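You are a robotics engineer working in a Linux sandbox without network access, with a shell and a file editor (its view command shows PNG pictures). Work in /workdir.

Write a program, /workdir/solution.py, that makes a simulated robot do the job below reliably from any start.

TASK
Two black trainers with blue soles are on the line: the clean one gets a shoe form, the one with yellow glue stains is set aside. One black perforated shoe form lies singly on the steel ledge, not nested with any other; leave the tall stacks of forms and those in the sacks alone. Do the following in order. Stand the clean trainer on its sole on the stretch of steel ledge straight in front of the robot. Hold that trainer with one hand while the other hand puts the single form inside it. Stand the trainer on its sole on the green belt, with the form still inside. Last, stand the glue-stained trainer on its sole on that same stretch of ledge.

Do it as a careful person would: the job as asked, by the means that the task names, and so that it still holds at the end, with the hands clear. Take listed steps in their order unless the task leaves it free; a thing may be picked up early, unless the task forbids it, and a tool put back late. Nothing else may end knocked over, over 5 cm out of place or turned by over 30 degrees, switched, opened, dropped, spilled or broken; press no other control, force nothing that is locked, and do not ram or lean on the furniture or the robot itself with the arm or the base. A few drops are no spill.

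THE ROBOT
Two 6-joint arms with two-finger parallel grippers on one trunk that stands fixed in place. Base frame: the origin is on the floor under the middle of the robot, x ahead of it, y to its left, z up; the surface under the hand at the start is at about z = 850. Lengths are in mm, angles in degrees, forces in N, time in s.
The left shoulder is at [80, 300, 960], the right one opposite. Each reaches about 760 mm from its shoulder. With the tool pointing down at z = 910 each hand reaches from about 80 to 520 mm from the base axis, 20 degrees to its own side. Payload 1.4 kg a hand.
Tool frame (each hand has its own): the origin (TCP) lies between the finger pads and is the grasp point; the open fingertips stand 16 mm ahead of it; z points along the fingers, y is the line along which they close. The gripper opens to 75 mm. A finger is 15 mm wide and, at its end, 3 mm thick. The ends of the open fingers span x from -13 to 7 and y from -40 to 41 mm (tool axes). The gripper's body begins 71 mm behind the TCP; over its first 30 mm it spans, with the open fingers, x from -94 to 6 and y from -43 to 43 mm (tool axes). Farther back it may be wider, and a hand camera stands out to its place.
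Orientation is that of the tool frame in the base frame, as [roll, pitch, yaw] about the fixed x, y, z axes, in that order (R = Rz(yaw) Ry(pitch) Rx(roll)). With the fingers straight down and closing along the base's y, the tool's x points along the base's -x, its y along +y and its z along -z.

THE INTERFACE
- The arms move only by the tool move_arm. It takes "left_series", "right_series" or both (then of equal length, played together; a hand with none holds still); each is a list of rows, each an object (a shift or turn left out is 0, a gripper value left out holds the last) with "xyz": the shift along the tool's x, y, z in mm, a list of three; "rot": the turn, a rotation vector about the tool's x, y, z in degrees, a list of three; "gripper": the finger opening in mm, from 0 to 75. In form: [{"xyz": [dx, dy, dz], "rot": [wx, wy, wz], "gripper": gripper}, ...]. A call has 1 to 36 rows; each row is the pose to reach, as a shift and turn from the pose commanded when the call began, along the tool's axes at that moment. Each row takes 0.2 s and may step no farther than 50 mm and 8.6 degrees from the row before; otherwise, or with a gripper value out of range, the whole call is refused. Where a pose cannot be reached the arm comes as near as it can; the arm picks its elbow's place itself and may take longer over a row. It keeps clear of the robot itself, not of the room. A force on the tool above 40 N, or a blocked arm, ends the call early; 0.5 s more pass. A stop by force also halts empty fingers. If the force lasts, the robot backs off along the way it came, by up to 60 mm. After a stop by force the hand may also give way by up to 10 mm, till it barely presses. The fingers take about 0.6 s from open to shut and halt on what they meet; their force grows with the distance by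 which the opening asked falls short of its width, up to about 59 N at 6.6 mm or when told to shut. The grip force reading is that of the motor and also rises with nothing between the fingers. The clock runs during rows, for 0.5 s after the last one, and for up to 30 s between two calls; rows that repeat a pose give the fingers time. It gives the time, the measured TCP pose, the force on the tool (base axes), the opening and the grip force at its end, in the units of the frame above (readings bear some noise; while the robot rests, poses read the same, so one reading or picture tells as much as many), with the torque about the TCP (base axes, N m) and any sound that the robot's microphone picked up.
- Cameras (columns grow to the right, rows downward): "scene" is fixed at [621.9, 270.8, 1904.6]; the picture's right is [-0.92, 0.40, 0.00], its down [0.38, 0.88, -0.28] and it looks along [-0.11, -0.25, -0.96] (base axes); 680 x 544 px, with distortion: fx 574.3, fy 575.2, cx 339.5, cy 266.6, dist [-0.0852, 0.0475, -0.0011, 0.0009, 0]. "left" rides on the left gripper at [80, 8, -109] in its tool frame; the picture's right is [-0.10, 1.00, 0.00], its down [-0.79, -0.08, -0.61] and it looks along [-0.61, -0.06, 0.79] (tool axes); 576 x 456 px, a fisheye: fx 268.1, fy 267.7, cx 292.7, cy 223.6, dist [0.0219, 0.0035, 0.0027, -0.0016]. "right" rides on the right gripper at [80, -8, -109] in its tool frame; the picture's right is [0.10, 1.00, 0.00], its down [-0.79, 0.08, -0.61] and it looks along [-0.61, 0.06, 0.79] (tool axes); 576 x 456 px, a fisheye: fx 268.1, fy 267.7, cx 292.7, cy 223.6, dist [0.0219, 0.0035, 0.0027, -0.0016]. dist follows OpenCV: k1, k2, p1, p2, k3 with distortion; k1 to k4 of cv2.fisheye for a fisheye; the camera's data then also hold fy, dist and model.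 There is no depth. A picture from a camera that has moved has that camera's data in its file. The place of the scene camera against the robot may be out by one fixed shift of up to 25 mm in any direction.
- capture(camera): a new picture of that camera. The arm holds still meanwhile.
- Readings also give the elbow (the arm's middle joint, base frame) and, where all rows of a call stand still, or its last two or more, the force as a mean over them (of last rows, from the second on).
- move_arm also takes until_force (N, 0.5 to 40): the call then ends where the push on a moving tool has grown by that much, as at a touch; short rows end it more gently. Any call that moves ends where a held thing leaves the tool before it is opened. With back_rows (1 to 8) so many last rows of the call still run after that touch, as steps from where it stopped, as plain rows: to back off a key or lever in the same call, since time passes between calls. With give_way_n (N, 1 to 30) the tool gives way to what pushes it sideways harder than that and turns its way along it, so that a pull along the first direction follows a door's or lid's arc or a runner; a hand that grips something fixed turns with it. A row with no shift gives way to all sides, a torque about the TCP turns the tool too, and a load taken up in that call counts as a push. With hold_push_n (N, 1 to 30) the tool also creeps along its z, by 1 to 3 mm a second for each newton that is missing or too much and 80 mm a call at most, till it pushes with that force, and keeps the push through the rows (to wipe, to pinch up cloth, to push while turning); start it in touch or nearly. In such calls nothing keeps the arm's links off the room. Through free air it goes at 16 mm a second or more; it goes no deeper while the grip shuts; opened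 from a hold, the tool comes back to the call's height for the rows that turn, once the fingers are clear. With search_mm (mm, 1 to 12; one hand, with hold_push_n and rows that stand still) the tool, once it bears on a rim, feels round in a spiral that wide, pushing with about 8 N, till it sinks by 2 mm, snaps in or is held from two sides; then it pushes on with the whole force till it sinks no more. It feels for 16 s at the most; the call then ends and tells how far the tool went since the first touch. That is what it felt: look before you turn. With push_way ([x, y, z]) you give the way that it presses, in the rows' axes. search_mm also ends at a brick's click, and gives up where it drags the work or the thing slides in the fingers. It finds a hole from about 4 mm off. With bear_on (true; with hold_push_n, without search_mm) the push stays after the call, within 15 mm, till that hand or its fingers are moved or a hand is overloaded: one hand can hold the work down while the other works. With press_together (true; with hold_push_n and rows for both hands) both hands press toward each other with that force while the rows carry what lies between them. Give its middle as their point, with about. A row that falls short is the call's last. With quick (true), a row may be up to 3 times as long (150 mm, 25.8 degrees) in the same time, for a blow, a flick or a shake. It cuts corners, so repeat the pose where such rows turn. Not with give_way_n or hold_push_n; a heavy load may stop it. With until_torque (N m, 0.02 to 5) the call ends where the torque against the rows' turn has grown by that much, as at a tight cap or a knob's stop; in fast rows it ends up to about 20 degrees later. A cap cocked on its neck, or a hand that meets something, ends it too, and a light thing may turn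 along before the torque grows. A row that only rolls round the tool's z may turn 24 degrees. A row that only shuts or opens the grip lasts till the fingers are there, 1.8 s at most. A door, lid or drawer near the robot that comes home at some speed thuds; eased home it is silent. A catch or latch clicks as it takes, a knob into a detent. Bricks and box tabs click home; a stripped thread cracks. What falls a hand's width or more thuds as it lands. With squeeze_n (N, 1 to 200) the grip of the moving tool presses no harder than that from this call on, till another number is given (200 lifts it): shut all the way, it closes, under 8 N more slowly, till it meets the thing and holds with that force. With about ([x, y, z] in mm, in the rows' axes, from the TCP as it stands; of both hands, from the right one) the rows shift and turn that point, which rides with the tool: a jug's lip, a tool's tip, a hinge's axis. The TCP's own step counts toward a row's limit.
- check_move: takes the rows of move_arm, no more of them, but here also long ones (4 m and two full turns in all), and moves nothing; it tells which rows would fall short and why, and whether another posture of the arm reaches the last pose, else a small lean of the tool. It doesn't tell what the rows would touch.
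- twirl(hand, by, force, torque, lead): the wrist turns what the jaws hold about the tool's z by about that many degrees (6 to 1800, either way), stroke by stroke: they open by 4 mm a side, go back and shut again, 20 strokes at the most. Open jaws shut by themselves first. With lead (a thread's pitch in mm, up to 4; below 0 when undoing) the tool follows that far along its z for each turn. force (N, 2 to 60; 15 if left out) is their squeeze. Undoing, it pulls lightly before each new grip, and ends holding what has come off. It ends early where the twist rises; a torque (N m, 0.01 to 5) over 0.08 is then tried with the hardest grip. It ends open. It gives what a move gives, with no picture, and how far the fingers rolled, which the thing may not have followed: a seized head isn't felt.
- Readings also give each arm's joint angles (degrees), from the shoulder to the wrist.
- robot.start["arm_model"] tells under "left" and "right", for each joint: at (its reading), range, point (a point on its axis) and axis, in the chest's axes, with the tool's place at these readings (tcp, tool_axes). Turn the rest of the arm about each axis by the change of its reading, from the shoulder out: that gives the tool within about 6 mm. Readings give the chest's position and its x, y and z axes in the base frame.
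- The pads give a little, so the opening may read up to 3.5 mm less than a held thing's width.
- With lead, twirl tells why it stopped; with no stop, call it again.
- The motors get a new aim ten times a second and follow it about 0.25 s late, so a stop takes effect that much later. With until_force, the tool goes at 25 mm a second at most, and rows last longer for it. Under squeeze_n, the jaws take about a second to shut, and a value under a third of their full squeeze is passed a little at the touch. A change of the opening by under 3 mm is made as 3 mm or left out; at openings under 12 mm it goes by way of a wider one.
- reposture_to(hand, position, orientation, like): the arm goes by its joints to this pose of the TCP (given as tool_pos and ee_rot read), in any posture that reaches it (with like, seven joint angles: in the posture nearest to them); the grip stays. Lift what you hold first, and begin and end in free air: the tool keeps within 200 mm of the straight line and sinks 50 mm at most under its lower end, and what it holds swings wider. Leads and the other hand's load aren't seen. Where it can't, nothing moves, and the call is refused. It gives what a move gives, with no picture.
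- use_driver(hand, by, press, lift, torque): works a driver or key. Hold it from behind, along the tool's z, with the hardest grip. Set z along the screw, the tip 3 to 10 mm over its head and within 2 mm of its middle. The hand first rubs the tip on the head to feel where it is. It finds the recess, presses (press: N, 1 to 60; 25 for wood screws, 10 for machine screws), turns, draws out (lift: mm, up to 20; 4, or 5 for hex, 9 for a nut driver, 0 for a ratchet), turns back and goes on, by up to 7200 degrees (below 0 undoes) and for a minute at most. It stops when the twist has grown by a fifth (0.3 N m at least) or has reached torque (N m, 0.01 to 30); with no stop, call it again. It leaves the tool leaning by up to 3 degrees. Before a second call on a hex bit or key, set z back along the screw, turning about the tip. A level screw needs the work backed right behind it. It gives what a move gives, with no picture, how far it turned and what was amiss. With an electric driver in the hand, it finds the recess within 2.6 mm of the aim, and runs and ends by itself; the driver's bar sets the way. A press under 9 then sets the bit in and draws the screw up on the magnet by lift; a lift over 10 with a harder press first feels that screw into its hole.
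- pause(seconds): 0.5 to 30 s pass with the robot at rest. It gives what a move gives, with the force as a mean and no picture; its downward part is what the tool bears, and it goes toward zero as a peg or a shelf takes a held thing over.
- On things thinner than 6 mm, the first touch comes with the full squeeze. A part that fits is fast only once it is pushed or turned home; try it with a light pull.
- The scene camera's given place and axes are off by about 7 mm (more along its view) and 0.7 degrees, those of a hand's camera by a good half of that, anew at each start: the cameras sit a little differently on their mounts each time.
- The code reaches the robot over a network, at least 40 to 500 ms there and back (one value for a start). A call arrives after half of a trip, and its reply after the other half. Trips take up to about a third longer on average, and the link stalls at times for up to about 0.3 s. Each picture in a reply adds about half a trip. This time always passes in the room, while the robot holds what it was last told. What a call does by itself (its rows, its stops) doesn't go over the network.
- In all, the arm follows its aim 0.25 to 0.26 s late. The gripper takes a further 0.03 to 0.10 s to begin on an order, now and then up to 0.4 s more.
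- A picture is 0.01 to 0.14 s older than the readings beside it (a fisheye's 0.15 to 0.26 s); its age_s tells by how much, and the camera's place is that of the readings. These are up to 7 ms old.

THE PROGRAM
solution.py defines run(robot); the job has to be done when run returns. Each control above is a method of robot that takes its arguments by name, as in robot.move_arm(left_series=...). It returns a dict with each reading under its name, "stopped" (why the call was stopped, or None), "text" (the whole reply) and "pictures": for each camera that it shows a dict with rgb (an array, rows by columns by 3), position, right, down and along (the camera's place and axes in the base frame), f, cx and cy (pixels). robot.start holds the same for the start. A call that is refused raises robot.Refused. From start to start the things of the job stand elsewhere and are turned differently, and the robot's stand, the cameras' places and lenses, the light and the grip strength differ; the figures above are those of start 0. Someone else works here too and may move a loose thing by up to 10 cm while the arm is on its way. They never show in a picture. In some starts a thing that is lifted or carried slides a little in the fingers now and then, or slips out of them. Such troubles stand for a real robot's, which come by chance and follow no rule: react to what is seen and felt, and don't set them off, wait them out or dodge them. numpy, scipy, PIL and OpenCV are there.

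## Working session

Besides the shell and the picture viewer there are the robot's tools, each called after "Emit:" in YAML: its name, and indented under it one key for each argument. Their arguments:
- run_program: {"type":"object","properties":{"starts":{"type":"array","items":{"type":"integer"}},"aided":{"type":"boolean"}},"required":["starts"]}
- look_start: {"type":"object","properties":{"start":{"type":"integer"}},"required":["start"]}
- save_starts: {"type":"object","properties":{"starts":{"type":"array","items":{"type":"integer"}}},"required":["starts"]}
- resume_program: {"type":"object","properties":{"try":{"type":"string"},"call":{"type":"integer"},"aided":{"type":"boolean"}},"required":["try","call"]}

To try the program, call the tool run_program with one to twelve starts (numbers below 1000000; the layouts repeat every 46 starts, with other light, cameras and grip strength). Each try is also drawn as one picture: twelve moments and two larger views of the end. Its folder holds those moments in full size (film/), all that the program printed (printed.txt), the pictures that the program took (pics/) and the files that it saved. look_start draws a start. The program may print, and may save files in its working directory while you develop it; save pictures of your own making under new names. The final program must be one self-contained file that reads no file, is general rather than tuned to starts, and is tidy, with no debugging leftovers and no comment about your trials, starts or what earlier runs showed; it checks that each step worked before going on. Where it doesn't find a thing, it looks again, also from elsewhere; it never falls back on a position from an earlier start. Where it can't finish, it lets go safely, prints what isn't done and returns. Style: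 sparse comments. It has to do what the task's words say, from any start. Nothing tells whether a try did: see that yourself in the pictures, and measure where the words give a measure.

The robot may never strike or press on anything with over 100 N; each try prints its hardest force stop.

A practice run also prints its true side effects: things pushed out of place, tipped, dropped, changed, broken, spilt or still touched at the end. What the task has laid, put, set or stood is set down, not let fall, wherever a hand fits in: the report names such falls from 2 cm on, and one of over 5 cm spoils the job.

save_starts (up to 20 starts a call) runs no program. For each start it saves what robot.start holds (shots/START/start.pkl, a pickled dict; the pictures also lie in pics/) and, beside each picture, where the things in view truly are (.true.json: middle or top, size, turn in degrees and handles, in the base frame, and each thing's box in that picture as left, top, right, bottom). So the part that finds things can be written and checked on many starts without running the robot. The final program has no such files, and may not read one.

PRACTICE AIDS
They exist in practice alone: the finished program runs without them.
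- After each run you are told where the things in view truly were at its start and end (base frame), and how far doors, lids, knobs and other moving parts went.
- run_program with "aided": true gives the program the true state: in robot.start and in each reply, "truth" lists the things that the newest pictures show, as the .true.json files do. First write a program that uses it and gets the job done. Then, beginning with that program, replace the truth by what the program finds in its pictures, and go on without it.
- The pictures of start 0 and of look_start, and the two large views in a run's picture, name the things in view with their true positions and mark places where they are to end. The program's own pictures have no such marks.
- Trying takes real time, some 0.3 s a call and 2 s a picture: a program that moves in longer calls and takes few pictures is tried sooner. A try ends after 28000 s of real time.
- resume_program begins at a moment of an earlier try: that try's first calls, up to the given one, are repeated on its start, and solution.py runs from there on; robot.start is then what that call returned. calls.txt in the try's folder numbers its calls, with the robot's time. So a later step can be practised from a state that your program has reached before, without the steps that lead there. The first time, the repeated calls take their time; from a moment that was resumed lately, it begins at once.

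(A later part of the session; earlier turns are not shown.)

Emit:
run_program:
  starts: [0,28,33,25,37,39,43,13,4,9,22,26]
  aided: true

```text
start 0: the program ran to its end; ended at 439 s after 312 calls; force stops 0; side effects: none; picture: runs/023_start0/film.png
truly, at the start (base frame, mm): trainer middle [801.0, 183.0, 903.0], turned 110.0 degrees; steel ledge top [430.0, 50.0, 850.0], turned -90.0 degrees; shoe form middle [478.0, 0.0, 869.0], turned -123.0 degrees; green belt top [840.0, 200.0, 848.0], turned -90.0 degrees; glue-stained trainer middle [809.0, -122.0, 903.0], turned 170.0 degrees; shoe form middle [436.0, 396.0, 884.0], turned -78.0 degrees; shoe form middle [436.0, 396.0, 892.0], turned -78.0 degrees; shoe form middle [436.0, 396.0, 877.0], turned -78.0 degrees; shoe form middle [436.0, 396.0, 899.0], turned -78.0 degrees; shoe form middle [436.0, 396.0, 869.0], turned -78.0 degrees; shoe form middle [436.0, 396.0, 906.0], turned -78.0 degrees; shoe form middle [436.0, 396.0, 914.0], turned -78.0 degrees; shoe form middle [436.0, 396.0, 921.0], turned -78.0 degrees; shoe form middle [436.0, 396.0, 929.0], turned -78.0 degrees; shoe form middle [436.0, 396.0, 936.0], turned -78.0 degrees; shoe form middle [427.0, -345.0, 884.0], turned -100.0 degrees
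truly, at the end (base frame, mm): trainer middle [772.0, 194.0, 903.0], turned -61.0 degrees; steel ledge top [430.0, 50.0, 850.0], turned -90.0 degrees; shoe form middle [736.0, 176.0, 889.0], turned -60.0 degrees; glue-stained trainer middle [456.0, 11.0, 905.0], turned 179.0 degrees; shoe form middle [427.0, -345.0, 1040.0], turned -100.0 degrees; shoe form middle [427.0, -345.0, 1033.0], turned -100.0 degrees; shoe form middle [427.0, -345.0, 1048.0], turned -100.0 degrees; shoe form middle [426.0, -345.0, 1025.0], turned -100.0 degrees; shoe form middle [427.0, -345.0, 1055.0], turned -100.0 degrees; shoe form middle [426.0, -345.0, 1018.0], turned -100.0 degrees; shoe form middle [427.0, -345.0, 1063.0], turned -100.0 degrees; shoe form middle [426.0, -345.0, 1010.0], turned -100.0 degrees; shoe form middle [427.0, -345.0, 1003.0], turned -100.0 degrees; shoe form middle [427.0, -345.0, 995.0], turned -100.0 degrees; shoe form middle [427.0, -345.0, 988.0], turned -100.0 degrees; shoe form middle [427.0, -345.0, 980.0], turned -100.0 degrees
truly, parts that move: lacing dial turns from 0 (shut) to 180 (open) degrees: 0 at the start, 0 to 14.1 on the way, 9.6 at the end; shoe tongue turns from -62 (shut) to 60 (open) degrees: -19.7 at the start, -21.4 to 44.8 on the way, -17.1 at the end
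real s 903 calls 312 {'move_arm': 693, 'reposture_to': 2, 'pause': 92, 'capture': 65}

start 28: the program ran to its end; ended at 1048 s after 828 calls; force stops 0; side effects: none; picture: runs/023_start28/film.png
truly, at the start (base frame, mm): trainer middle [782.0, 167.0, 903.0], turned -123.0 degrees; steel ledge top [480.0, 0.0, 850.0], turned -90.0 degrees; shoe form middle [532.0, 89.0, 869.0], turned -114.0 degrees; glue-stained trainer middle [807.0, -133.0, 903.0], turned -77.0 degrees; shoe form middle [486.0, 346.0, 884.0], turned -78.0 degrees; shoe form middle [486.0, 346.0, 892.0], turned -78.0 degrees; shoe form middle [486.0, 346.0, 877.0], turned -78.0 degrees; shoe form middle [486.0, 346.0, 899.0], turned -78.0 degrees; shoe form middle [486.0, 346.0, 869.0], turned -78.0 degrees; shoe form middle [486.0, 346.0, 906.0], turned -78.0 degrees; shoe form middle [486.0, 346.0, 914.0], turned -78.0 degrees; shoe form middle [486.0, 346.0, 921.0], turned -78.0 degrees; shoe form middle [486.0, 346.0, 929.0], turned -78.0 degrees; shoe form middle [486.0, 346.0, 936.0], turned -78.0 degrees; shoe form middle [486.0, 346.0, 944.0], turned -78.0 degrees; shoe form middle [486.0, 346.0, 951.0], turned -78.0 degrees
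truly, at the end (base frame, mm): trainer middle [441.0, -95.0, 905.0], turned -179.0 degrees; steel ledge top [480.0, 0.0, 850.0], turned -90.0 degrees; shoe form middle [529.0, -212.0, 869.0], turned -15.0 degrees; green belt top [890.0, 150.0, 848.0], turned -90.0 degrees; glue-stained trainer middle [807.0, -133.0, 903.0], turned -77.0 degrees; shoe form middle [485.0, 346.0, 1040.0], turned -77.0 degrees; shoe form middle [485.0, 346.0, 1047.0], turned -77.0 degrees; shoe form middle [485.0, 346.0, 1033.0], turned -77.0 degrees; shoe form middle [485.0, 346.0, 1055.0], turned -77.0 degrees; shoe form middle [485.0, 346.0, 1025.0], turned -77.0 degrees; shoe form middle [485.0, 346.0, 1062.0], turned -77.0 degrees; shoe form middle [485.0, 346.0, 1018.0], turned -77.0 degrees; shoe form middle [485.0, 346.0, 1070.0], turned -77.0 degrees; shoe form middle [485.0, 346.0, 1010.0], turned -77.0 degrees; shoe form middle [485.0, 346.0, 1077.0], turned -77.0 degrees; shoe form middle [485.0, 346.0, 1003.0], turned -77.0 degrees
truly, parts that move: shoe tongue turns from -62 (shut) to 60 (open) degrees: -19.7 at the start, -19.7 to -17.5 on the way, -17.8 at the end; lacing dial turns from 0 (shut) to 180 (open) degrees: 0 at the start, 0 to 0 on the way, 0 at the end
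Setback: the clean is not where it was
Setback: the clean is not where it was
Setback: the clean is not where it was
Setback: the clean is not where it was
Setback: the clean is not where it was
Not done: stand the clean trainer on the ledge and put the form in
Not done: stand the clean trainer on the belt
Not done: stand the stained trainer on the ledge
real s 2086 calls 828 {'move_arm': 1649, 'reposture_to': 3, 'pause': 168, 'capture': 118}

start 33: the program ran to its end; ended at 1101 s after 794 calls; force stops 0; side effects: shoe is still touched; form is still touched; picture: runs/023_start33/film.png
truly, at the start (base frame, mm): trainer middle [760.0, 83.0, 903.0], turned -27.0 degrees; steel ledge top [480.0, 0.0, 850.0], turned -90.0 degrees; shoe form middle [508.0, 91.0, 869.0], turned 6.0 degrees; green belt top [890.0, 150.0, 848.0], turned -90.0 degrees; glue-stained trainer middle [740.0, -241.0, 903.0], turned 157.0 degrees; shoe form middle [486.0, 346.0, 884.0], turned -78.0 degrees; shoe form middle [486.0, 346.0, 892.0], turned -78.0 degrees; shoe form middle [486.0, 346.0, 877.0], turned -78.0 degrees; shoe form middle [486.0, 346.0, 899.0], turned -78.0 degrees; shoe form middle [486.0, 346.0, 869.0], turned -78.0 degrees; shoe form middle [486.0, 346.0, 906.0], turned -78.0 degrees; shoe form middle [486.0, 346.0, 914.0], turned -78.0 degrees; shoe form middle [486.0, 346.0, 921.0], turned -78.0 degrees; shoe form middle [486.0, 346.0, 929.0], turned -78.0 degrees; shoe form middle [486.0, 346.0, 936.0], turned -78.0 degrees; shoe form middle [486.0, 346.0, 944.0], turned -78.0 degrees
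truly, at the end (base frame, mm): trainer middle [423.0, -95.0, 905.0], turned 177.0 degrees; steel ledge top [480.0, 0.0, 850.0], turned -90.0 degrees; shoe form middle [426.0, -51.0, 991.0], turned 177.0 degrees; green belt top [890.0, 150.0, 848.0], turned -90.0 degrees; glue-stained trainer middle [740.0, -241.0, 903.0], turned 157.0 degrees; shoe tongue middle [423.0, -101.0, 936.0], turned to 26.0 degrees (shut -62.0, open 60.0); lacing dial middle [421.0, -144.0, 931.0], turned to 9.5 degrees (shut 0.0, open 180.0); shoe form middle [486.0, 346.0, 951.0], turned -78.0 degrees; shoe form middle [486.0, 346.0, 944.0], turned -78.0 degrees; shoe form middle [486.0, 346.0, 958.0], turned -77.0 degrees; shoe form middle [486.0, 346.0, 966.0], turned -77.0 degrees; shoe form middle [486.0, 346.0, 936.0], turned -78.0 degrees; shoe form middle [485.0, 346.0, 973.0], turned -77.0 degrees; shoe form middle [486.0, 346.0, 929.0], turned -78.0 degrees; shoe form middle [485.0, 346.0, 981.0], turned -77.0 degrees; shoe form middle [486.0, 346.0, 921.0], turned -78.0 degrees
truly, parts that move: shoe tongue turns from -62 (shut) to 60 (open) degrees: -19.7 at the start, -24.2 to 57.3 on the way, 26 at the end; shoe tongue turns from -62 (shut) to 60 (open) degrees: -21.4 at the start, -21.4 to -21.4 on the way, -21.4 at the end; lacing dial turns from 0 (shut) to 180 (open) degrees: 0 at the start, 0 to 9.9 on the way, 9.5 at the end; shoe tongue turns from -62 (shut) to 60 (open) degrees: -19.7 at the start, -19.7 to -19.7 on the way, -19.7 at the end; lacing dial turns from 0 (shut) to 180 (open) degrees: 0 at the start, 0 to 0 on the way, 0 at the end; lacing dial turns from 0 (shut) to 180 (open) degrees: 0 at the start, 0 to 0 on the way, 0 at the end; shoe tongue turns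 from -62 (shut) to 60 (open) degrees: -21.9 at the start, -21.9 to -21.9 on the way, -21.9 at the end; lacing dial turns from 0 (shut) to 180 (open) degrees: 9.9 at the start, 9.9 to 9.9 on the way, 9.9 at the end
Setback: the form is not where it was
Setback: the right hand has no hold on the clean
Setback: row 1 steps farther than a row can; nothing moved
Setback: row 5 steps farther than a row can; nothing moved
real s 2095 calls 794 {'move_arm': 1617, 'reposture_to': 2, 'pause': 197, 'capture': 154}

start 25: the program ran to its end; ended at 568 s after 394 calls; force stops 0; side effects: none; picture: runs/023_start25/film.png
truly, at the start (base frame, mm): trainer middle [751.0, 34.0, 903.0], turned -150.0 degrees; steel ledge top [480.0, -100.0, 850.0], turned -90.0 degrees; shoe form middle [397.0, -48.0, 869.0], turned -29.0 degrees; green belt top [890.0, 50.0, 848.0], turned -90.0 degrees; glue-stained trainer middle [827.0, -209.0, 903.0], turned -93.0 degrees; shoe form middle [486.0, 246.0, 884.0], turned -78.0 degrees; shoe form middle [486.0, 246.0, 892.0], turned -78.0 degrees; shoe form middle [486.0, 246.0, 877.0], turned -78.0 degrees; shoe form middle [486.0, 246.0, 899.0], turned -78.0 degrees; shoe form middle [486.0, 246.0, 869.0], turned -78.0 degrees; shoe form middle [486.0, 246.0, 906.0], turned -78.0 degrees; shoe form middle [486.0, 246.0, 914.0], turned -78.0 degrees; shoe form middle [486.0, 246.0, 921.0], turned -78.0 degrees; shoe form middle [486.0, 246.0, 929.0], turned -78.0 degrees; shoe form middle [486.0, 246.0, 936.0], turned -78.0 degrees; shoe form middle [486.0, 246.0, 944.0], turned -78.0 degrees
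truly, at the end (base frame, mm): trainer middle [767.0, 47.0, 903.0], turned -45.0 degrees; steel ledge top [480.0, -100.0, 850.0], turned -90.0 degrees; shoe form middle [743.0, 24.0, 889.0], turned -45.0 degrees; green belt top [890.0, 50.0, 848.0], turned -90.0 degrees; glue-stained trainer middle [495.0, -42.0, 905.0], turned -15.0 degrees; shoe form middle [485.0, 246.0, 1033.0], turned -77.0 degrees; shoe form middle [485.0, 246.0, 1040.0], turned -77.0 degrees; shoe form middle [485.0, 246.0, 1025.0], turned -77.0 degrees; shoe form middle [485.0, 246.0, 1047.0], turned -77.0 degrees; shoe form middle [485.0, 246.0, 1018.0], turned -77.0 degrees; shoe form middle [485.0, 246.0, 1055.0], turned -77.0 degrees; shoe form middle [485.0, 246.0, 1010.0], turned -77.0 degrees; shoe form middle [485.0, 246.0, 1062.0], turned -77.0 degrees; shoe form middle [485.0, 246.0, 1003.0], turned -77.0 degrees; shoe form middle [485.0, 246.0, 1070.0], turned -77.0 degrees; shoe form middle [485.0, 246.0, 995.0], turned -77.0 degrees
truly, parts that move: shoe tongue turns from -62 (shut) to 60 (open) degrees: -19.7 at the start, -22.7 to 58.3 on the way, -19.8 at the end; lacing dial turns from 0 (shut) to 180 (open) degrees: 0 at the start, 0 to 5.3 on the way, 0 at the end; shoe tongue turns from -62 (shut) to 60 (open) degrees: -18.8 at the start, -18.8 to -14.5 on the way, -14.5 at the end; shoe tongue turns from -62 (shut) to 60 (open) degrees: -21.4 at the start, -21.4 to -21.4 on the way, -21.4 at the end; shoe tongue turns from -62 (shut) to 60 (open) degrees: -13.2 at the start, -13.2 to -13.2 on the way, -13.2 at the end; shoe tongue turns from -62 (shut) to 60 (open) degrees: -13.8 at the start, -13.8 to -13.8 on the way, -13.8 at the end; lacing dial's pull-up release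 slides from 0 (shut) to 3 (open) mm: 1.7 at the start, 1.7 to 2 on the way, 2 at the end; shoe tongue turns from -62 (shut) to 60 (open) degrees: -16.5 at the start, -16.5 to -16.5 on the way, -16.5 at the end
Setback: the right hand has no hold on the clean
real s 1139 calls 394 {'move_arm': 876, 'reposture_to': 2, 'pause': 118, 'capture': 82}

start 37: the program ran to its end; ended at 567 s after 321 calls; force stops 0; side effects: none; picture: runs/023_start37/film.png
truly, at the start (base frame, mm): trainer middle [799.0, 249.0, 903.0], turned 90.0 degrees; steel ledge top [430.0, 150.0, 850.0], turned -90.0 degrees; shoe form middle [377.0, 289.0, 869.0], turned -158.0 degrees; glue-stained trainer middle [791.0, -93.0, 903.0], turned -158.0 degrees; shoe form middle [427.0, -245.0, 884.0], turned -100.0 degrees; shoe form middle [427.0, -245.0, 892.0], turned -100.0 degrees; shoe form middle [427.0, -245.0, 877.0], turned -100.0 degrees; shoe form middle [427.0, -245.0, 869.0], turned -100.0 degrees; shoe form middle [427.0, -245.0, 899.0], turned -100.0 degrees; shoe form middle [427.0, -245.0, 906.0], turned -100.0 degrees; shoe form middle [427.0, -245.0, 914.0], turned -100.0 degrees; shoe form middle [487.0, -357.0, 884.0], turned -104.0 degrees; shoe form middle [487.0, -357.0, 877.0], turned -104.0 degrees; shoe form middle [487.0, -357.0, 892.0], turned -104.0 degrees; shoe form middle [427.0, -245.0, 921.0], turned -100.0 degrees; shoe form middle [487.0, -357.0, 869.0], turned -104.0 degrees
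truly, at the end (base frame, mm): trainer middle [761.0, 262.0, 903.0], turned -60.0 degrees; steel ledge top [430.0, 150.0, 850.0], turned -90.0 degrees; shoe form middle [736.0, 246.0, 889.0], turned -62.0 degrees; glue-stained trainer middle [791.0, -93.0, 903.0], turned -158.0 degrees; shoe form middle [427.0, -245.0, 1048.0], turned -100.0 degrees; shoe form middle [427.0, -245.0, 1055.0], turned -100.0 degrees; shoe form middle [427.0, -245.0, 1040.0], turned -100.0 degrees; shoe form middle [427.0, -245.0, 1063.0], turned -100.0 degrees; shoe form middle [427.0, -245.0, 1033.0], turned -100.0 degrees; shoe form middle [426.0, -245.0, 1025.0], turned -100.0 degrees; shoe form middle [426.0, -245.0, 1018.0], turned -100.0 degrees; shoe form middle [426.0, -245.0, 1010.0], turned -100.0 degrees; shoe form middle [427.0, -245.0, 1003.0], turned -100.0 degrees; shoe form middle [427.0, -245.0, 995.0], turned -100.0 degrees; shoe form middle [427.0, -245.0, 988.0], turned -100.0 degrees; shoe form middle [427.0, -245.0, 980.0], turned -100.0 degrees
truly, parts that move: lacing dial turns from 0 (shut) to 180 (open) degrees: 0 at the start, 0 to 2.5 on the way, 0 at the end; shoe tongue turns from -62 (shut) to 60 (open) degrees: -19.7 at the start, -21.4 to 59.8 on the way, -21.4 at the end
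Setback: row 6 steps farther than a row can; nothing moved
Setback: row 7 steps farther than a row can; nothing moved
Setback: row 6 steps farther than a row can; nothing moved
Setback: row 6 steps farther than a row can; nothing moved
Setback: row 6 steps farther than a row can; nothing moved
Not done: stand the stained trainer on the ledge
real s 1086 calls 321 {'move_arm': 827, 'reposture_to': 2, 'pause': 100, 'capture': 85}

start 39: the program ran to its end; ended at 436 s after 318 calls; force stops 0; side effects: none; picture: runs/023_start39/film.png
truly, at the start (base frame, mm): trainer middle [762.0, 92.0, 903.0], turned -10.0 degrees; steel ledge top [430.0, -50.0, 850.0], turned -90.0 degrees; shoe form middle [419.0, 69.0, 869.0], turned -89.0 degrees; green belt top [840.0, 100.0, 848.0], turned -90.0 degrees; glue-stained trainer middle [802.0, -166.0, 903.0], turned 82.0 degrees; shoe form middle [436.0, 296.0, 884.0], turned -78.0 degrees; shoe form middle [436.0, 296.0, 892.0], turned -78.0 degrees; shoe form middle [436.0, 296.0, 877.0], turned -78.0 degrees; shoe form middle [436.0, 296.0, 899.0], turned -78.0 degrees; shoe form middle [436.0, 296.0, 869.0], turned -78.0 degrees; shoe form middle [436.0, 296.0, 906.0], turned -78.0 degrees; shoe form middle [436.0, 296.0, 914.0], turned -78.0 degrees; shoe form middle [436.0, 296.0, 921.0], turned -78.0 degrees; shoe form middle [436.0, 296.0, 929.0], turned -78.0 degrees; shoe form middle [436.0, 296.0, 936.0], turned -78.0 degrees; shoe form middle [436.0, 296.0, 944.0], turned -78.0 degrees
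truly, at the end (base frame, mm): trainer middle [783.0, 103.0, 903.0], turned -75.0 degrees; steel ledge top [430.0, -50.0, 850.0], turned -90.0 degrees; shoe form middle [747.0, 94.0, 889.0], turned -73.0 degrees; glue-stained trainer middle [439.0, -24.0, 905.0], turned 154.0 degrees; shoe form middle [435.0, 296.0, 1040.0], turned -77.0 degrees; shoe form middle [435.0, 296.0, 1033.0], turned -77.0 degrees; shoe form middle [435.0, 296.0, 1047.0], turned -77.0 degrees; shoe form middle [435.0, 296.0, 1025.0], turned -77.0 degrees; shoe form middle [435.0, 296.0, 1055.0], turned -77.0 degrees; shoe form middle [435.0, 296.0, 1018.0], turned -77.0 degrees; shoe form middle [435.0, 296.0, 1062.0], turned -77.0 degrees; shoe form middle [435.0, 296.0, 1010.0], turned -77.0 degrees; shoe form middle [435.0, 296.0, 1070.0], turned -77.0 degrees; shoe form middle [435.0, 296.0, 1003.0], turned -77.0 degrees; shoe form middle [435.0, 296.0, 1077.0], turned -77.0 degrees; shoe form middle [435.0, 296.0, 995.0], turned -77.0 degrees
truly, parts that move: lacing dial turns from 0 (shut) to 180 (open) degrees: 0 at the start, 0 to 8.4 on the way, 4.5 at the end; shoe tongue turns from -62 (shut) to 60 (open) degrees: -19.7 at the start, -19.7 to -19.7 on the way, -19.7 at the end; shoe tongue turns from -62 (shut) to 60 (open) degrees: -21.4 at the start, -21.4 to -21.4 on the way, -21.4 at the end; lacing dial turns from 0 (shut) to 180 (open) degrees: 0 at the start, 0 to 0 on the way, 0 at the end; lacing dial turns from 0 (shut) to 180 (open) degrees: 0 at the start, 0 to 0 on the way, 0 at the end; lacing dial's pull-up release slides from 0 (shut) to 3 (open) mm: -0 at the start, -0 to -0 on the way, -0 at the end; shoe tongue turns from -62 (shut) to 60 (open) degrees: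 -19.2 at the start, -19.2 to -19.2 on the way, -19.2 at the end; lacing dial turns from 0 (shut) to 180 (open) degrees: 0 at the start, 0 to 0 on the way, 0 at the end
Setback: the form is not where it was
Setback: the left arm stopped: out of reach
real s 863 calls 318 {'move_arm': 652, 'reposture_to': 4, 'pause': 84, 'capture': 64}

start 43: the program ran to its end; ended at 623 s after 428 calls; force stops 0; side effects: none; picture: runs/023_start43/film.png
truly, at the start (base frame, mm): trainer middle [750.0, 115.0, 903.0], turned -102.0 degrees; steel ledge top [430.0, -50.0, 850.0], turned -90.0 degrees; shoe form middle [457.0, 69.0, 869.0], turned 28.0 degrees; green belt top [840.0, 100.0, 848.0], turned -90.0 degrees; glue-stained trainer middle [834.0, -204.0, 903.0], turned -97.0 degrees; shoe form middle [436.0, 296.0, 884.0], turned -78.0 degrees; shoe form middle [436.0, 296.0, 892.0], turned -78.0 degrees; shoe form middle [436.0, 296.0, 877.0], turned -78.0 degrees; shoe form middle [436.0, 296.0, 899.0], turned -78.0 degrees; shoe form middle [436.0, 296.0, 869.0], turned -78.0 degrees; shoe form middle [436.0, 296.0, 906.0], turned -78.0 degrees; shoe form middle [436.0, 296.0, 914.0], turned -78.0 degrees; shoe form middle [436.0, 296.0, 921.0], turned -78.0 degrees; shoe form middle [436.0, 296.0, 929.0], turned -78.0 degrees; shoe form middle [436.0, 296.0, 936.0], turned -78.0 degrees; shoe form middle [436.0, 296.0, 944.0], turned -78.0 degrees
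truly, at the end (base frame, mm): trainer middle [779.0, 80.0, 903.0], turned -76.0 degrees; steel ledge top [430.0, -50.0, 850.0], turned -90.0 degrees; shoe form middle [758.0, 74.0, 889.0], turned -75.0 degrees; glue-stained trainer middle [443.0, -24.0, 905.0], turned -19.0 degrees; shoe form middle [435.0, 296.0, 1040.0], turned -77.0 degrees; shoe form middle [435.0, 296.0, 1033.0], turned -77.0 degrees; shoe form middle [435.0, 296.0, 1047.0], turned -77.0 degrees; shoe form middle [435.0, 296.0, 1025.0], turned -77.0 degrees; shoe form middle [435.0, 296.0, 1055.0], turned -77.0 degrees; shoe form middle [435.0, 296.0, 1018.0], turned -77.0 degrees; shoe form middle [435.0, 296.0, 1062.0], turned -77.0 degrees; shoe form middle [435.0, 296.0, 1010.0], turned -77.0 degrees; shoe form middle [435.0, 296.0, 1070.0], turned -77.0 degrees; shoe form middle [435.0, 296.0, 1003.0], turned -77.0 degrees; shoe form middle [435.0, 296.0, 1077.0], turned -77.0 degrees; shoe form middle [435.0, 296.0, 995.0], turned -77.0 degrees
truly, parts that move: shoe tongue turns from -62 (shut) to 60 (open) degrees: -19.7 at the start, -25.1 to 60 on the way, -12.9 at the end; lacing dial turns from 0 (shut) to 180 (open) degrees: 0 at the start, 0 to 0 on the way, 0 at the end
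Setback: the right arm stopped: stopped in row 2 (right hand): the held thing left the tool; the commanded pose is now the measured one
Setback: the right hand has no hold on the stained
real s 1110 calls 428 {'move_arm': 849, 'reposture_to': 3, 'pause': 105, 'capture': 86}

start 13: the program ran to its end; ended at 430 s after 294 calls; force stops 0; side effects: none; picture: runs/023_start13/film.png
truly, at the start (base frame, mm): trainer middle [692.0, 135.0, 903.0], turned 34.0 degrees; steel ledge top [430.0, 50.0, 850.0], turned -90.0 degrees; shoe form middle [450.0, 11.0, 869.0], turned -22.0 degrees; green belt top [840.0, 200.0, 848.0], turned -90.0 degrees; glue-stained trainer middle [720.0, -205.0, 903.0], turned 67.0 degrees; shoe form middle [436.0, 396.0, 884.0], turned -78.0 degrees; shoe form middle [436.0, 396.0, 892.0], turned -78.0 degrees; shoe form middle [436.0, 396.0, 877.0], turned -78.0 degrees; shoe form middle [436.0, 396.0, 899.0], turned -78.0 degrees; shoe form middle [436.0, 396.0, 869.0], turned -78.0 degrees; shoe form middle [436.0, 396.0, 906.0], turned -78.0 degrees; shoe form middle [436.0, 396.0, 914.0], turned -78.0 degrees; shoe form middle [436.0, 396.0, 921.0], turned -78.0 degrees; shoe form middle [436.0, 396.0, 929.0], turned -78.0 degrees; shoe form middle [436.0, 396.0, 936.0], turned -78.0 degrees; shoe form middle [436.0, 396.0, 944.0], turned -78.0 degrees
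truly, at the end (base frame, mm): trainer middle [761.0, 108.0, 903.0], turned -62.0 degrees; steel ledge top [430.0, 50.0, 850.0], turned -90.0 degrees; shoe form middle [739.0, 96.0, 889.0], turned -60.0 degrees; green belt top [840.0, 200.0, 848.0], turned -90.0 degrees; glue-stained trainer middle [442.0, 9.0, 905.0], turned 139.0 degrees; shoe form middle [427.0, -345.0, 1048.0], turned -100.0 degrees; shoe form middle [427.0, -345.0, 1040.0], turned -100.0 degrees; shoe form middle [427.0, -345.0, 1055.0], turned -100.0 degrees; shoe form middle [427.0, -345.0, 1033.0], turned -100.0 degrees; shoe form middle [427.0, -345.0, 1063.0], turned -100.0 degrees; shoe form middle [426.0, -345.0, 1025.0], turned -100.0 degrees; shoe form middle [426.0, -345.0, 1018.0], turned -100.0 degrees; shoe form middle [426.0, -345.0, 1010.0], turned -100.0 degrees; shoe form middle [427.0, -345.0, 1003.0], turned -100.0 degrees; shoe form middle [427.0, -345.0, 995.0], turned -100.0 degrees; shoe form middle [427.0, -345.0, 988.0], turned -100.0 degrees
truly, parts that move: lacing dial turns from 0 (shut) to 180 (open) degrees: 0 at the start, 0 to 22.1 on the way, 0.4 at the end; shoe tongue turns from -62 (shut) to 60 (open) degrees: -19.7 at the start, -21.4 to 53.4 on the way, -19.9 at the end
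real s 1028 calls 294 {'move_arm': 784, 'reposture_to': 3, 'pause': 127, 'capture': 68}

start 4: the program ran to its end; ended at 472 s after 352 calls; force stops 0; side effects: none; picture: runs/023_start4/film.png
truly, at the start (base frame, mm): trainer middle [782.0, 165.0, 903.0], turned -16.0 degrees; steel ledge top [430.0, 50.0, 850.0], turned -90.0 degrees; shoe form middle [398.0, 48.0, 869.0], turned 120.0 degrees; glue-stained trainer middle [724.0, -147.0, 903.0], turned -154.0 degrees; shoe form middle [436.0, 396.0, 884.0], turned -78.0 degrees; shoe form middle [436.0, 396.0, 892.0], turned -78.0 degrees; shoe form middle [436.0, 396.0, 877.0], turned -78.0 degrees; shoe form middle [436.0, 396.0, 899.0], turned -78.0 degrees; shoe form middle [436.0, 396.0, 869.0], turned -78.0 degrees; shoe form middle [436.0, 396.0, 906.0], turned -78.0 degrees; shoe form middle [436.0, 396.0, 914.0], turned -78.0 degrees; shoe form middle [436.0, 396.0, 921.0], turned -78.0 degrees; shoe form middle [436.0, 396.0, 929.0], turned -78.0 degrees; shoe form middle [427.0, -345.0, 884.0], turned -100.0 degrees; shoe form middle [427.0, -345.0, 892.0], turned -100.0 degrees; shoe form middle [427.0, -345.0, 877.0], turned -100.0 degrees
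truly, at the end (base frame, mm): trainer middle [774.0, 187.0, 903.0], turned -76.0 degrees; steel ledge top [430.0, 50.0, 850.0], turned -90.0 degrees; shoe form middle [745.0, 180.0, 889.0], turned -76.0 degrees; glue-stained trainer middle [446.0, 16.0, 905.0], turned -164.0 degrees; shoe form middle [426.0, -345.0, 1025.0], turned -100.0 degrees; shoe form middle [426.0, -345.0, 1018.0], turned -100.0 degrees; shoe form middle [427.0, -345.0, 1033.0], turned -100.0 degrees; shoe form middle [426.0, -345.0, 1010.0], turned -100.0 degrees; shoe form middle [427.0, -345.0, 1040.0], turned -100.0 degrees; shoe form middle [427.0, -345.0, 1003.0], turned -100.0 degrees; shoe form middle [427.0, -345.0, 1048.0], turned -100.0 degrees; shoe form middle [427.0, -345.0, 995.0], turned -100.0 degrees; shoe form middle [427.0, -345.0, 1055.0], turned -100.0 degrees; shoe form middle [427.0, -345.0, 988.0], turned -100.0 degrees; shoe form middle [427.0, -345.0, 1063.0], turned -100.0 degrees; shoe form middle [427.0, -345.0, 980.0], turned -100.0 degrees
truly, parts that move: lacing dial turns from 0 (shut) to 180 (open) degrees: 0 at the start, 0 to 5.5 on the way, 0 at the end; shoe tongue turns from -62 (shut) to 60 (open) degrees: -19.7 at the start, -27.1 to 59 on the way, -19.7 at the end
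real s 957 calls 352 {'move_arm': 732, 'reposture_to': 2, 'pause': 94, 'capture': 71}

start 9: the program ran to its end; ended at 1100 s after 660 calls; force stops 0; side effects: none; picture: runs/023_start9/film.png
truly, at the start (base frame, mm): trainer middle [786.0, -41.0, 903.0], turned 70.0 degrees; steel ledge top [430.0, -50.0, 850.0], turned -90.0 degrees; shoe form middle [483.0, 83.0, 869.0], turned 10.0 degrees; green belt top [840.0, 100.0, 848.0], turned -90.0 degrees; glue-stained trainer middle [805.0, -302.0, 903.0], turned 69.0 degrees; shoe form middle [436.0, 296.0, 884.0], turned -78.0 degrees; shoe form middle [436.0, 296.0, 892.0], turned -78.0 degrees; shoe form middle [436.0, 296.0, 877.0], turned -78.0 degrees; shoe form middle [436.0, 296.0, 899.0], turned -78.0 degrees; shoe form middle [436.0, 296.0, 869.0], turned -78.0 degrees; shoe form middle [436.0, 296.0, 906.0], turned -78.0 degrees; shoe form middle [436.0, 296.0, 914.0], turned -78.0 degrees; shoe form middle [436.0, 296.0, 921.0], turned -78.0 degrees; shoe form middle [436.0, 296.0, 929.0], turned -78.0 degrees; shoe form middle [436.0, 296.0, 936.0], turned -78.0 degrees; shoe form middle [436.0, 296.0, 944.0], turned -78.0 degrees
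truly, at the end (base frame, mm): trainer middle [379.0, -199.0, 905.0], turned 175.0 degrees; steel ledge top [430.0, -50.0, 850.0], turned -90.0 degrees; shoe form middle [501.0, 18.0, 869.0], turned 14.0 degrees; green belt top [840.0, 100.0, 848.0], turned -90.0 degrees; glue-stained trainer middle [805.0, -302.0, 903.0], turned 69.0 degrees; lacing dial middle [375.0, -248.0, 931.0], turned to 59.5 degrees (shut 0.0, open 180.0); shoe form middle [435.0, 296.0, 1033.0], turned -77.0 degrees; shoe form middle [435.0, 296.0, 1040.0], turned -77.0 degrees; shoe form middle [435.0, 296.0, 1025.0], turned -77.0 degrees; shoe form middle [435.0, 296.0, 1047.0], turned -77.0 degrees; shoe form middle [435.0, 296.0, 1018.0], turned -77.0 degrees; shoe form middle [435.0, 296.0, 1055.0], turned -77.0 degrees; shoe form middle [435.0, 296.0, 1010.0], turned -77.0 degrees; shoe form middle [435.0, 296.0, 1062.0], turned -77.0 degrees; shoe form middle [435.0, 296.0, 1003.0], turned -77.0 degrees; shoe form middle [435.0, 296.0, 1070.0], turned -77.0 degrees
truly, parts that move: lacing dial turns from 0 (shut) to 180 (open) degrees: 0 at the start, 0 to 62.6 on the way, 59.5 at the end; shoe tongue turns from -62 (shut) to 60 (open) degrees: -19.7 at the start, -24.2 to -12.4 on the way, -17.2 at the end; lacing dial turns from 0 (shut) to 180 (open) degrees: 60.7 at the start, 60.5 to 60.7 on the way, 60.5 at the end; lacing dial turns from 0 (shut) to 180 (open) degrees: 0 at the start, 0 to 0 on the way, 0 at the end; lacing dial turns from 0 (shut) to 180 (open) degrees: 60.5 at the start, 60 to 60.5 on the way, 60 at the end
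Setback: the form is not where it was
Setback: the clean is not where it was
Setback: the right arm stopped: out of reach
Setback: the right arm stopped: out of reach
Setback: the right arm stopped: out of reach
Setback: the right arm stopped: out of reach
Setback: the right hand has no hold on the form
Setback: the right hand has no hold on the form
Setback: the right hand has no hold on the form
Setback: the right hand has no hold on the form
real s 2001 calls 660 {'move_arm': 1563, 'reposture_to': 9, 'pause': 179, 'capture': 132}

start 22: the program ran to its end; ended at 512 s after 356 calls; force stops 0; side effects: none; picture: runs/023_start22/film.png
truly, at the start (base frame, mm): trainer middle [831.0, 251.0, 903.0], turned 70.0 degrees; steel ledge top [430.0, 50.0, 850.0], turned -90.0 degrees; shoe form middle [432.0, 12.0, 869.0], turned -40.0 degrees; green belt top [840.0, 200.0, 848.0], turned -90.0 degrees; glue-stained trainer middle [780.0, -100.0, 903.0], turned 163.0 degrees; shoe form middle [436.0, 396.0, 884.0], turned -78.0 degrees; shoe form middle [436.0, 396.0, 892.0], turned -78.0 degrees; shoe form middle [436.0, 396.0, 877.0], turned -78.0 degrees; shoe form middle [436.0, 396.0, 899.0], turned -78.0 degrees; shoe form middle [436.0, 396.0, 869.0], turned -78.0 degrees; shoe form middle [436.0, 396.0, 906.0], turned -78.0 degrees; shoe form middle [436.0, 396.0, 914.0], turned -78.0 degrees; shoe form middle [436.0, 396.0, 921.0], turned -78.0 degrees; shoe form middle [436.0, 396.0, 929.0], turned -78.0 degrees; shoe form middle [436.0, 396.0, 936.0], turned -78.0 degrees; shoe form middle [427.0, -345.0, 884.0], turned -100.0 degrees
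truly, at the end (base frame, mm): trainer middle [780.0, 190.0, 903.0], turned -75.0 degrees; steel ledge top [430.0, 50.0, 850.0], turned -90.0 degrees; shoe form middle [741.0, 179.0, 889.0], turned -76.0 degrees; glue-stained trainer middle [464.0, 15.0, 905.0], turned 164.0 degrees; shoe form middle [427.0, -345.0, 1040.0], turned -100.0 degrees; shoe form middle [427.0, -345.0, 1033.0], turned -100.0 degrees; shoe form middle [427.0, -345.0, 1048.0], turned -100.0 degrees; shoe form middle [426.0, -345.0, 1025.0], turned -100.0 degrees; shoe form middle [427.0, -345.0, 1055.0], turned -100.0 degrees; shoe form middle [426.0, -345.0, 1018.0], turned -100.0 degrees; shoe form middle [427.0, -345.0, 1063.0], turned -100.0 degrees; shoe form middle [426.0, -345.0, 1010.0], turned -100.0 degrees; shoe form middle [427.0, -345.0, 1003.0], turned -100.0 degrees; shoe form middle [427.0, -345.0, 995.0], turned -100.0 degrees; shoe form middle [427.0, -345.0, 988.0], turned -100.0 degrees; shoe form middle [427.0, -345.0, 980.0], turned -100.0 degrees
truly, parts that move: lacing dial turns from 0 (shut) to 180 (open) degrees: 0 at the start, 0 to 39.5 on the way, 0.4 at the end; shoe tongue turns from -62 (shut) to 60 (open) degrees: -19.7 at the start, -45.4 to 47.4 on the way, -21.9 at the end
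Setback: the form is not where it was
real s 1016 calls 356 {'move_arm': 788, 'reposture_to': 2, 'pause': 95, 'capture': 68}

start 26: the program ran to its end; ended at 551 s after 352 calls; force stops 0; side effects: none; picture: runs/023_start26/film.png
truly, at the start (base frame, mm): trainer middle [722.0, 73.0, 903.0], turned 149.0 degrees; steel ledge top [430.0, -50.0, 850.0], turned -90.0 degrees; shoe form middle [465.0, 144.0, 869.0], turned 90.0 degrees; green belt top [840.0, 100.0, 848.0], turned -90.0 degrees; glue-stained trainer middle [765.0, -250.0, 903.0], turned 177.0 degrees; shoe form middle [436.0, 296.0, 892.0], turned -78.0 degrees; shoe form middle [436.0, 296.0, 884.0], turned -78.0 degrees; shoe form middle [436.0, 296.0, 899.0], turned -78.0 degrees; shoe form middle [436.0, 296.0, 877.0], turned -78.0 degrees; shoe form middle [436.0, 296.0, 906.0], turned -78.0 degrees; shoe form middle [436.0, 296.0, 869.0], turned -78.0 degrees; shoe form middle [436.0, 296.0, 914.0], turned -78.0 degrees; shoe form middle [436.0, 296.0, 921.0], turned -78.0 degrees; shoe form middle [436.0, 296.0, 929.0], turned -78.0 degrees; shoe form middle [436.0, 296.0, 936.0], turned -78.0 degrees; shoe form middle [436.0, 296.0, 944.0], turned -78.0 degrees
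truly, at the end (base frame, mm): trainer middle [773.0, 82.0, 903.0], turned -76.0 degrees; steel ledge top [430.0, -50.0, 850.0], turned -90.0 degrees; shoe form middle [737.0, 72.0, 889.0], turned -73.0 degrees; glue-stained trainer middle [478.0, -43.0, 905.0], turned 176.0 degrees; shoe form middle [435.0, 296.0, 1047.0], turned -77.0 degrees; shoe form middle [435.0, 296.0, 1040.0], turned -77.0 degrees; shoe form middle [435.0, 296.0, 1055.0], turned -77.0 degrees; shoe form middle [435.0, 296.0, 1033.0], turned -77.0 degrees; shoe form middle [435.0, 296.0, 1062.0], turned -77.0 degrees; shoe form middle [435.0, 296.0, 1025.0], turned -77.0 degrees; shoe form middle [435.0, 296.0, 1070.0], turned -77.0 degrees; shoe form middle [435.0, 296.0, 1018.0], turned -77.0 degrees; shoe form middle [435.0, 296.0, 1077.0], turned -77.0 degrees; shoe form middle [435.0, 296.0, 1010.0], turned -77.0 degrees; shoe form middle [435.0, 296.0, 1084.0], turned -77.0 degrees; shoe form middle [435.0, 296.0, 1003.0], turned -77.0 degrees
truly, parts that move: lacing dial turns from 0 (shut) to 180 (open) degrees: 0 at the start, 0 to 1.7 on the way, 1.7 at the end; shoe tongue turns from -62 (shut) to 60 (open) degrees: -19.7 at the start, -21.9 to 52.6 on the way, -21.9 at the end
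real s 1015 calls 352 {'move_arm': 769, 'reposture_to': 2, 'pause': 102, 'capture': 80}
```

```bash
cd /workdir; dev/lg 023_start28 | grep -E "MOVE|FILL|SETBACK|UNDER|world" | cut -c1-130 | head -24; echo; dev/lg 023_start28 FILL | sed -n 14,48p | cut -c1-150
```

```text
 23 17 world clean 791,171,-33 | stained 819,-130,13 | form 541,92,-24
 23 17 MOVE form left form0/65 453,-65,-45 4.2
 63 47 world clean 791,171,-33 | stained 819,-130,13 | form 465,-66,-44
 63 47 MOVE form right form-0/85 533,-215,75 2.5
 117 82 world clean 791,171,-33 | stained 819,-130,13 | form 539,-211,76
 117 82 MOVE clean left tab78/4 733,175,-30 10.3
 158 114 world clean 730,173,-38 | stained 819,-130,13 | form 539,-211,76
 158 114 MOVE clean left wall0/45 433,-65,-90 4.7
 202 149 world clean 450,-67,-87 | stained 819,-130,13 | form 539,-211,76
 202 149 MOVE clean left wall0/45 433,-65,-90 1.0
 242 184 world clean 450,-61,-87 | stained 819,-130,13 | form 539,-211,76
 242 184 MOVE clean right wall180/53 433,-65,-90 1.1
 252 188 SETBACK the clean is not where it was
 257 190 world clean 450,-61,-87 | stained 819,-130,13 | form 539,-211,76
 257 190 MOVE clean left wall0/55 433,-65,-90 1.5
 296 224 world clean 447,-65,-90 | stained 819,-130,13 | form 539,-211,76
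 296 224 MOVE clean right wall180/65 433,-95,-90 2.7
 333 256 world clean 444,-94,-90 | stained 819,-130,13 | form 539,-211,76
 333 256 MOVE clean left wall0/45 433,-65,-90 2.1
 368 283 world clean 442,-60,-89 | stained 819,-130,13 | form 539,-211,76
 368 283 MOVE clean left wall0/45 433,-95,-90 2.0
 403 312 world clean 452,-95,-88 | stained 819,-130,13 | form 539,-211,76
 403 312 MOVE clean left wall0/45 433,-65,-90 1.0
 440 342 world clean 451,-64,-87 | stained 819,-130,13 | form 539,-211,76
```

```bash
cd /workdir; dev/lg 023_start33 | grep -E "MOVE|FILL|SETBACK|UNDER|REFUSED|world" | cut -c1-110 | head -34; dev/lg 023_start33 "SNAP insert" | sed -n 1,34p | cut -c1-130
```

```text
 24 17 world clean 770,83,63 | stained 750,-243,-114 | form 517,90,96
 24 17 MOVE form left form180/52 434,-120,105 3.6
 67 44 world clean 770,83,63 | stained 750,-243,-114 | form 442,-123,103
 67 44 MOVE form right form-0/85 534,-210,75 2.2
 78 48 SETBACK the form is not where it was
 84 51 world clean 770,83,63 | stained 750,-243,-114 | form 491,-79,103
 84 51 MOVE form right form-0/85 534,-210,75 2.8
 123 78 world clean 770,83,63 | stained 750,-243,-114 | form 546,-212,75
 123 78 MOVE clean right tab0/10 654,60,15 4.5
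 166 104 SETBACK the right hand has no hold on the clean
 178 110 world clean 770,83,63 | stained 750,-243,-114 | form 546,-212,75
 178 110 MOVE clean right tab-15/22 654,60,15 5.4
 199 125 REFUSED move_arm row 1 steps farther than a row can; nothing moved
 208 130 world clean 770,83,63 | stained 750,-243,-114 | form 546,-212,75
 208 130 MOVE clean right tab0/10 654,60,15 6.5
 222 135 REFUSED move_arm row 5 steps farther than a row can; nothing moved
 234 141 world clean 770,83,63 | stained 750,-243,-114 | form 546,-212,75
 234 141 MOVE clean left dial-80/11 754,90,60 7.2
 273 164 world clean 761,86,70 | stained 750,-243,-114 | form 546,-212,75
 273 164 MOVE clean right tab-15/10 674,90,15 7.6
 316 193 world clean 680,69,3 | stained 750,-243,-114 | form 546,-212,75
 316 193 MOVE clean left wall0/45 434,-60,-90 1.3
 367 230 world clean 446,-62,-88 | stained 750,-243,-114 | form 546,-212,75
 367 230 MOVE clean left wall0/45 434,-90,-90 1.9
 409 263 world clean 447,-93,-89 | stained 750,-243,-114 | form 546,-212,75
 409 263 MOVE clean left wall0/45 434,-60,-90 1.0
 451 296 world clean 448,-60,-88 | stained 750,-243,-114 | form 546,-212,75
 451 296 MOVE clean left wall0/45 434,-90,-90 1.9
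 488 323 world clean 446,-93,-89 | stained 750,-243,-114 | form 546,-212,75
 488 323 MOVE clean left wall0/45 434,-60,-90 1.0
 528 352 world clean 447,-62,-88 | stained 750,-243,-114 | form 546,-212,75
 528 352 MOVE clean left wall0/45 434,-90,-90 1.9
 569 385 world clean 448,-94,-89 | stained 750,-243,-114 | form 546,-212,75
 569 385 MOVE clean left wall0/45 434,-60,-90 1.0
1058 754 SNAP insert
1059 756 TRUE form in -1 -73 186 h-95 t42 z978
1059 756 inhand 0.85 [0 2.3 -0.7 -0.3 -0.2 -0.6] [-23.5 0.4 18.9]
1059 756 look#139 clean 0.66 [3.8 -2.7 -0 7.6 -4.7 -1.2 0.2] tcp [-19 -73.2 199.6] lead [-2 1 3]
1065 760 TRUE form in -67 1 169 h-94 t47 z960
1065 760 inhand 0.78 [-0.5 -4 0.3 -1 0 -1 ] [-23.5 0.4 18.9]
1065 760 look#140 clean 0.90 [3.7 -2.5 -0.6 9.9 -0.7 2 0.5] tcp [-83.1 1.7 186 ] lead [-2 2 -5]
1070 765 TRUE form in -65 -3 111 h-93 t48 z901
1070 765 inhand 0.65 [-0.9 0.5 -1 -2.4 -1.1 -4.3] [-23.5 0.4 18.9]
1070 765 look#141 clean 0.66 [2.9 -2.5 -0.5 8.2 0.6 -2.2 -0.1] tcp [-82.2 -2.2 126.9] lead [-3 -0 9]
1072 767 TRUE form in -65 -3 111 h-93 t48 z902
1072 767 inhand 0.65 [0.3 -0.3 -1.5 -1.9 -1.2 -3.5] [-23.5 0.4 18.9]
1072 767 tongue#142 [-17 2 0] r lead [-2 0 9] F [0 2 -2] gap 64.8
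1075 771 TRUE form in -55 -2 100 h-93 t50 z890
1075 771 inhand 0.49 [-0.4 4.8 -1.8 2.4 -1.6 -3.9] [-23.5 0.4 18.9]
1075 771 tongue#143 [-17 0 0] r lead [-0 -1 2] F [4 2 1] gap 64.8
1083 778 TRUE form in -59 11 130 h-93 t28 z932 | c.ngue 25.4
1083 778 inhand 0.58 [-0.8 -2.8 0.4 -1.3 0.2 -0.6] [-23.5 0.4 18.9]
1083 778 tongue#144 [32 -3 0] r lead [5 -1 -32] F [-0 -2 8] gap 64.8
1086 781 TRUE form in -58 13 127 h-92 t29 z929 | c.ngue 21.8
1086 781 inhand 0.64 [-0.2 -2 0.5 -1.2 0.1 -0.5] [-23.5 0.4 18.9]
1086 781 tongue#145 [29 -3 3] r lead [7 -6 -23] F [-7 -4 3] gap 64.8
1089 784 TRUE form in -56 12 124 h-92 t29 z925
1089 784 inhand 0.55 [-0.8 -2.4 0.3 -0.9 0.2 -0.7] [-23.5 0.4 18.9]
1089 784 tongue#146 [27 2 -0] r lead [-6 -22 -10] F [-8 -2 -4] gap 64.8
1092 787 TRUE clean 430 -88 905 h-92 t0 z850 | form in -58 10 122 h-90 t32 z920 | c.ngue 18.7
1092 787 inhand 0.53 [0.5 -7.1 -1.9 4.8 -0.9 4.3] [-23.5 0.4 18.9]
1092 787 tongue#147 [20 5 -1] r lead [-18 -34 -18] F [4 8 4] gap 64.8
1094 790 TRUE clean 427 -92 905 h-92 t0 z850 | form in -47 5 119 h-89 t33 z916 | c.ngue 26.9
1094 790 inhand 0.58 [-1.5 -5.7 1 -0.6 0 0.4] [-23.5 0.4 18.9]
1094 790 tongue#148 [13 11 -4] r lead [-17 -44 -31] F [2 5 4] gap 64.8
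1101 794 UNDER None
```

```bash
cd /workdir; dev/lg 023_start9 | grep -E "MOVE|FILL|SETBACK|UNDER|REFUSED|world|dial" | cut -c1-140 | sed 's/| stained [-0-9,]* //' | head -50
```

```text
 26 17 world clean 792,-39,161 | form 489,83,100
 26 17 MOVE form left form180/72 457,75,105 2.8
 41 21 SETBACK the form is not where it was
 49 24 world clean 792,-39,161 | form 517,168,103
 49 24 MOVE form left form180/80 457,75,105 4.8
 100 52 world clean 792,-39,161 | form 467,78,104
 100 52 MOVE clean right dial-150/11 537,-135,-165 4.5
 112 56 TRUE c.dial 0 | c.ngue -19.7
 112 56 SETBACK the clean is not where it was
 118 58 world clean 792,-39,161 | form 467,78,104
 118 58 MOVE clean right dial-140/16 537,-105,-165 5.0
 158 87 TRUE clean 525 -86 905 h-130 t0 z850 | c.dial 62.6 | c.ngue -16.2
 171 97 world clean 525,-88,-130 | form 467,78,104
 171 97 MOVE clean right wall180/53 377,-195,-90 1.4
 203 121 TRUE clean 370 -198 944 h-93 t1 z888 | c.dial 61
 214 128 world clean 382,-200,-92 | form 467,78,104
 214 128 FILL right form-0/66 tab0/24
 244 146 SETBACK the right arm stopped: out of reach
 259 153 world clean 383,-199,-92 | form 467,78,104
 259 153 FILL right form-0/66 tab0/24
 285 167 SETBACK the right arm stopped: out of reach
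 300 174 world clean 383,-200,-92 | form 467,78,104
 300 174 FILL right form-0/66 tab0/24
 327 189 SETBACK the right arm stopped: out of reach
 342 196 world clean 384,-200,-92 | form 467,78,104
 342 196 FILL right form-0/66 tab0/24
 368 210 SETBACK the right arm stopped: out of reach
 383 217 world clean 384,-200,-93 | form 467,78,104
 383 217 MOVE form left form180/58 497,-15,105 2.1
 435 251 world clean 384,-200,-93 | form 511,-13,107
 435 251 MOVE form left form180/52 477,45,105 1.4
 487 284 world clean 384,-200,-93 | form 485,45,104
 487 284 FILL right form-0/66 tab0/24
 539 318 SETBACK the right hand has no hold on the form
 562 330 world clean 385,-200,-93 | form 468,93,127
 562 330 MOVE form left form180/65 477,45,105 1.5
 612 362 world clean 385,-200,-93 | form 488,47,104
 612 362 FILL right form-0/66 tab0/24
 659 390 SETBACK the right hand has no hold on the form
 682 402 world clean 386,-201,-94 | form 448,94,104
 682 402 MOVE form left form180/72 477,45,105 1.7
 725 428 world clean 386,-201,-94 | form 489,47,104
 725 428 MOVE form left form180/58 497,15,105 2.0
 770 457 world clean 386,-201,-94 | form 508,17,104
 770 457 MOVE form left form180/58 477,45,105 1.4
 818 485 world clean 386,-201,-94 | form 487,44,104
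 818 485 FILL right form-0/66 tab0/24
 866 516 SETBACK the right hand has no hold on the form
 887 528 world clean 386,-201,-94 | form 473,102,105
 887 528 MOVE form left form180/72 477,45,105 2.0
```

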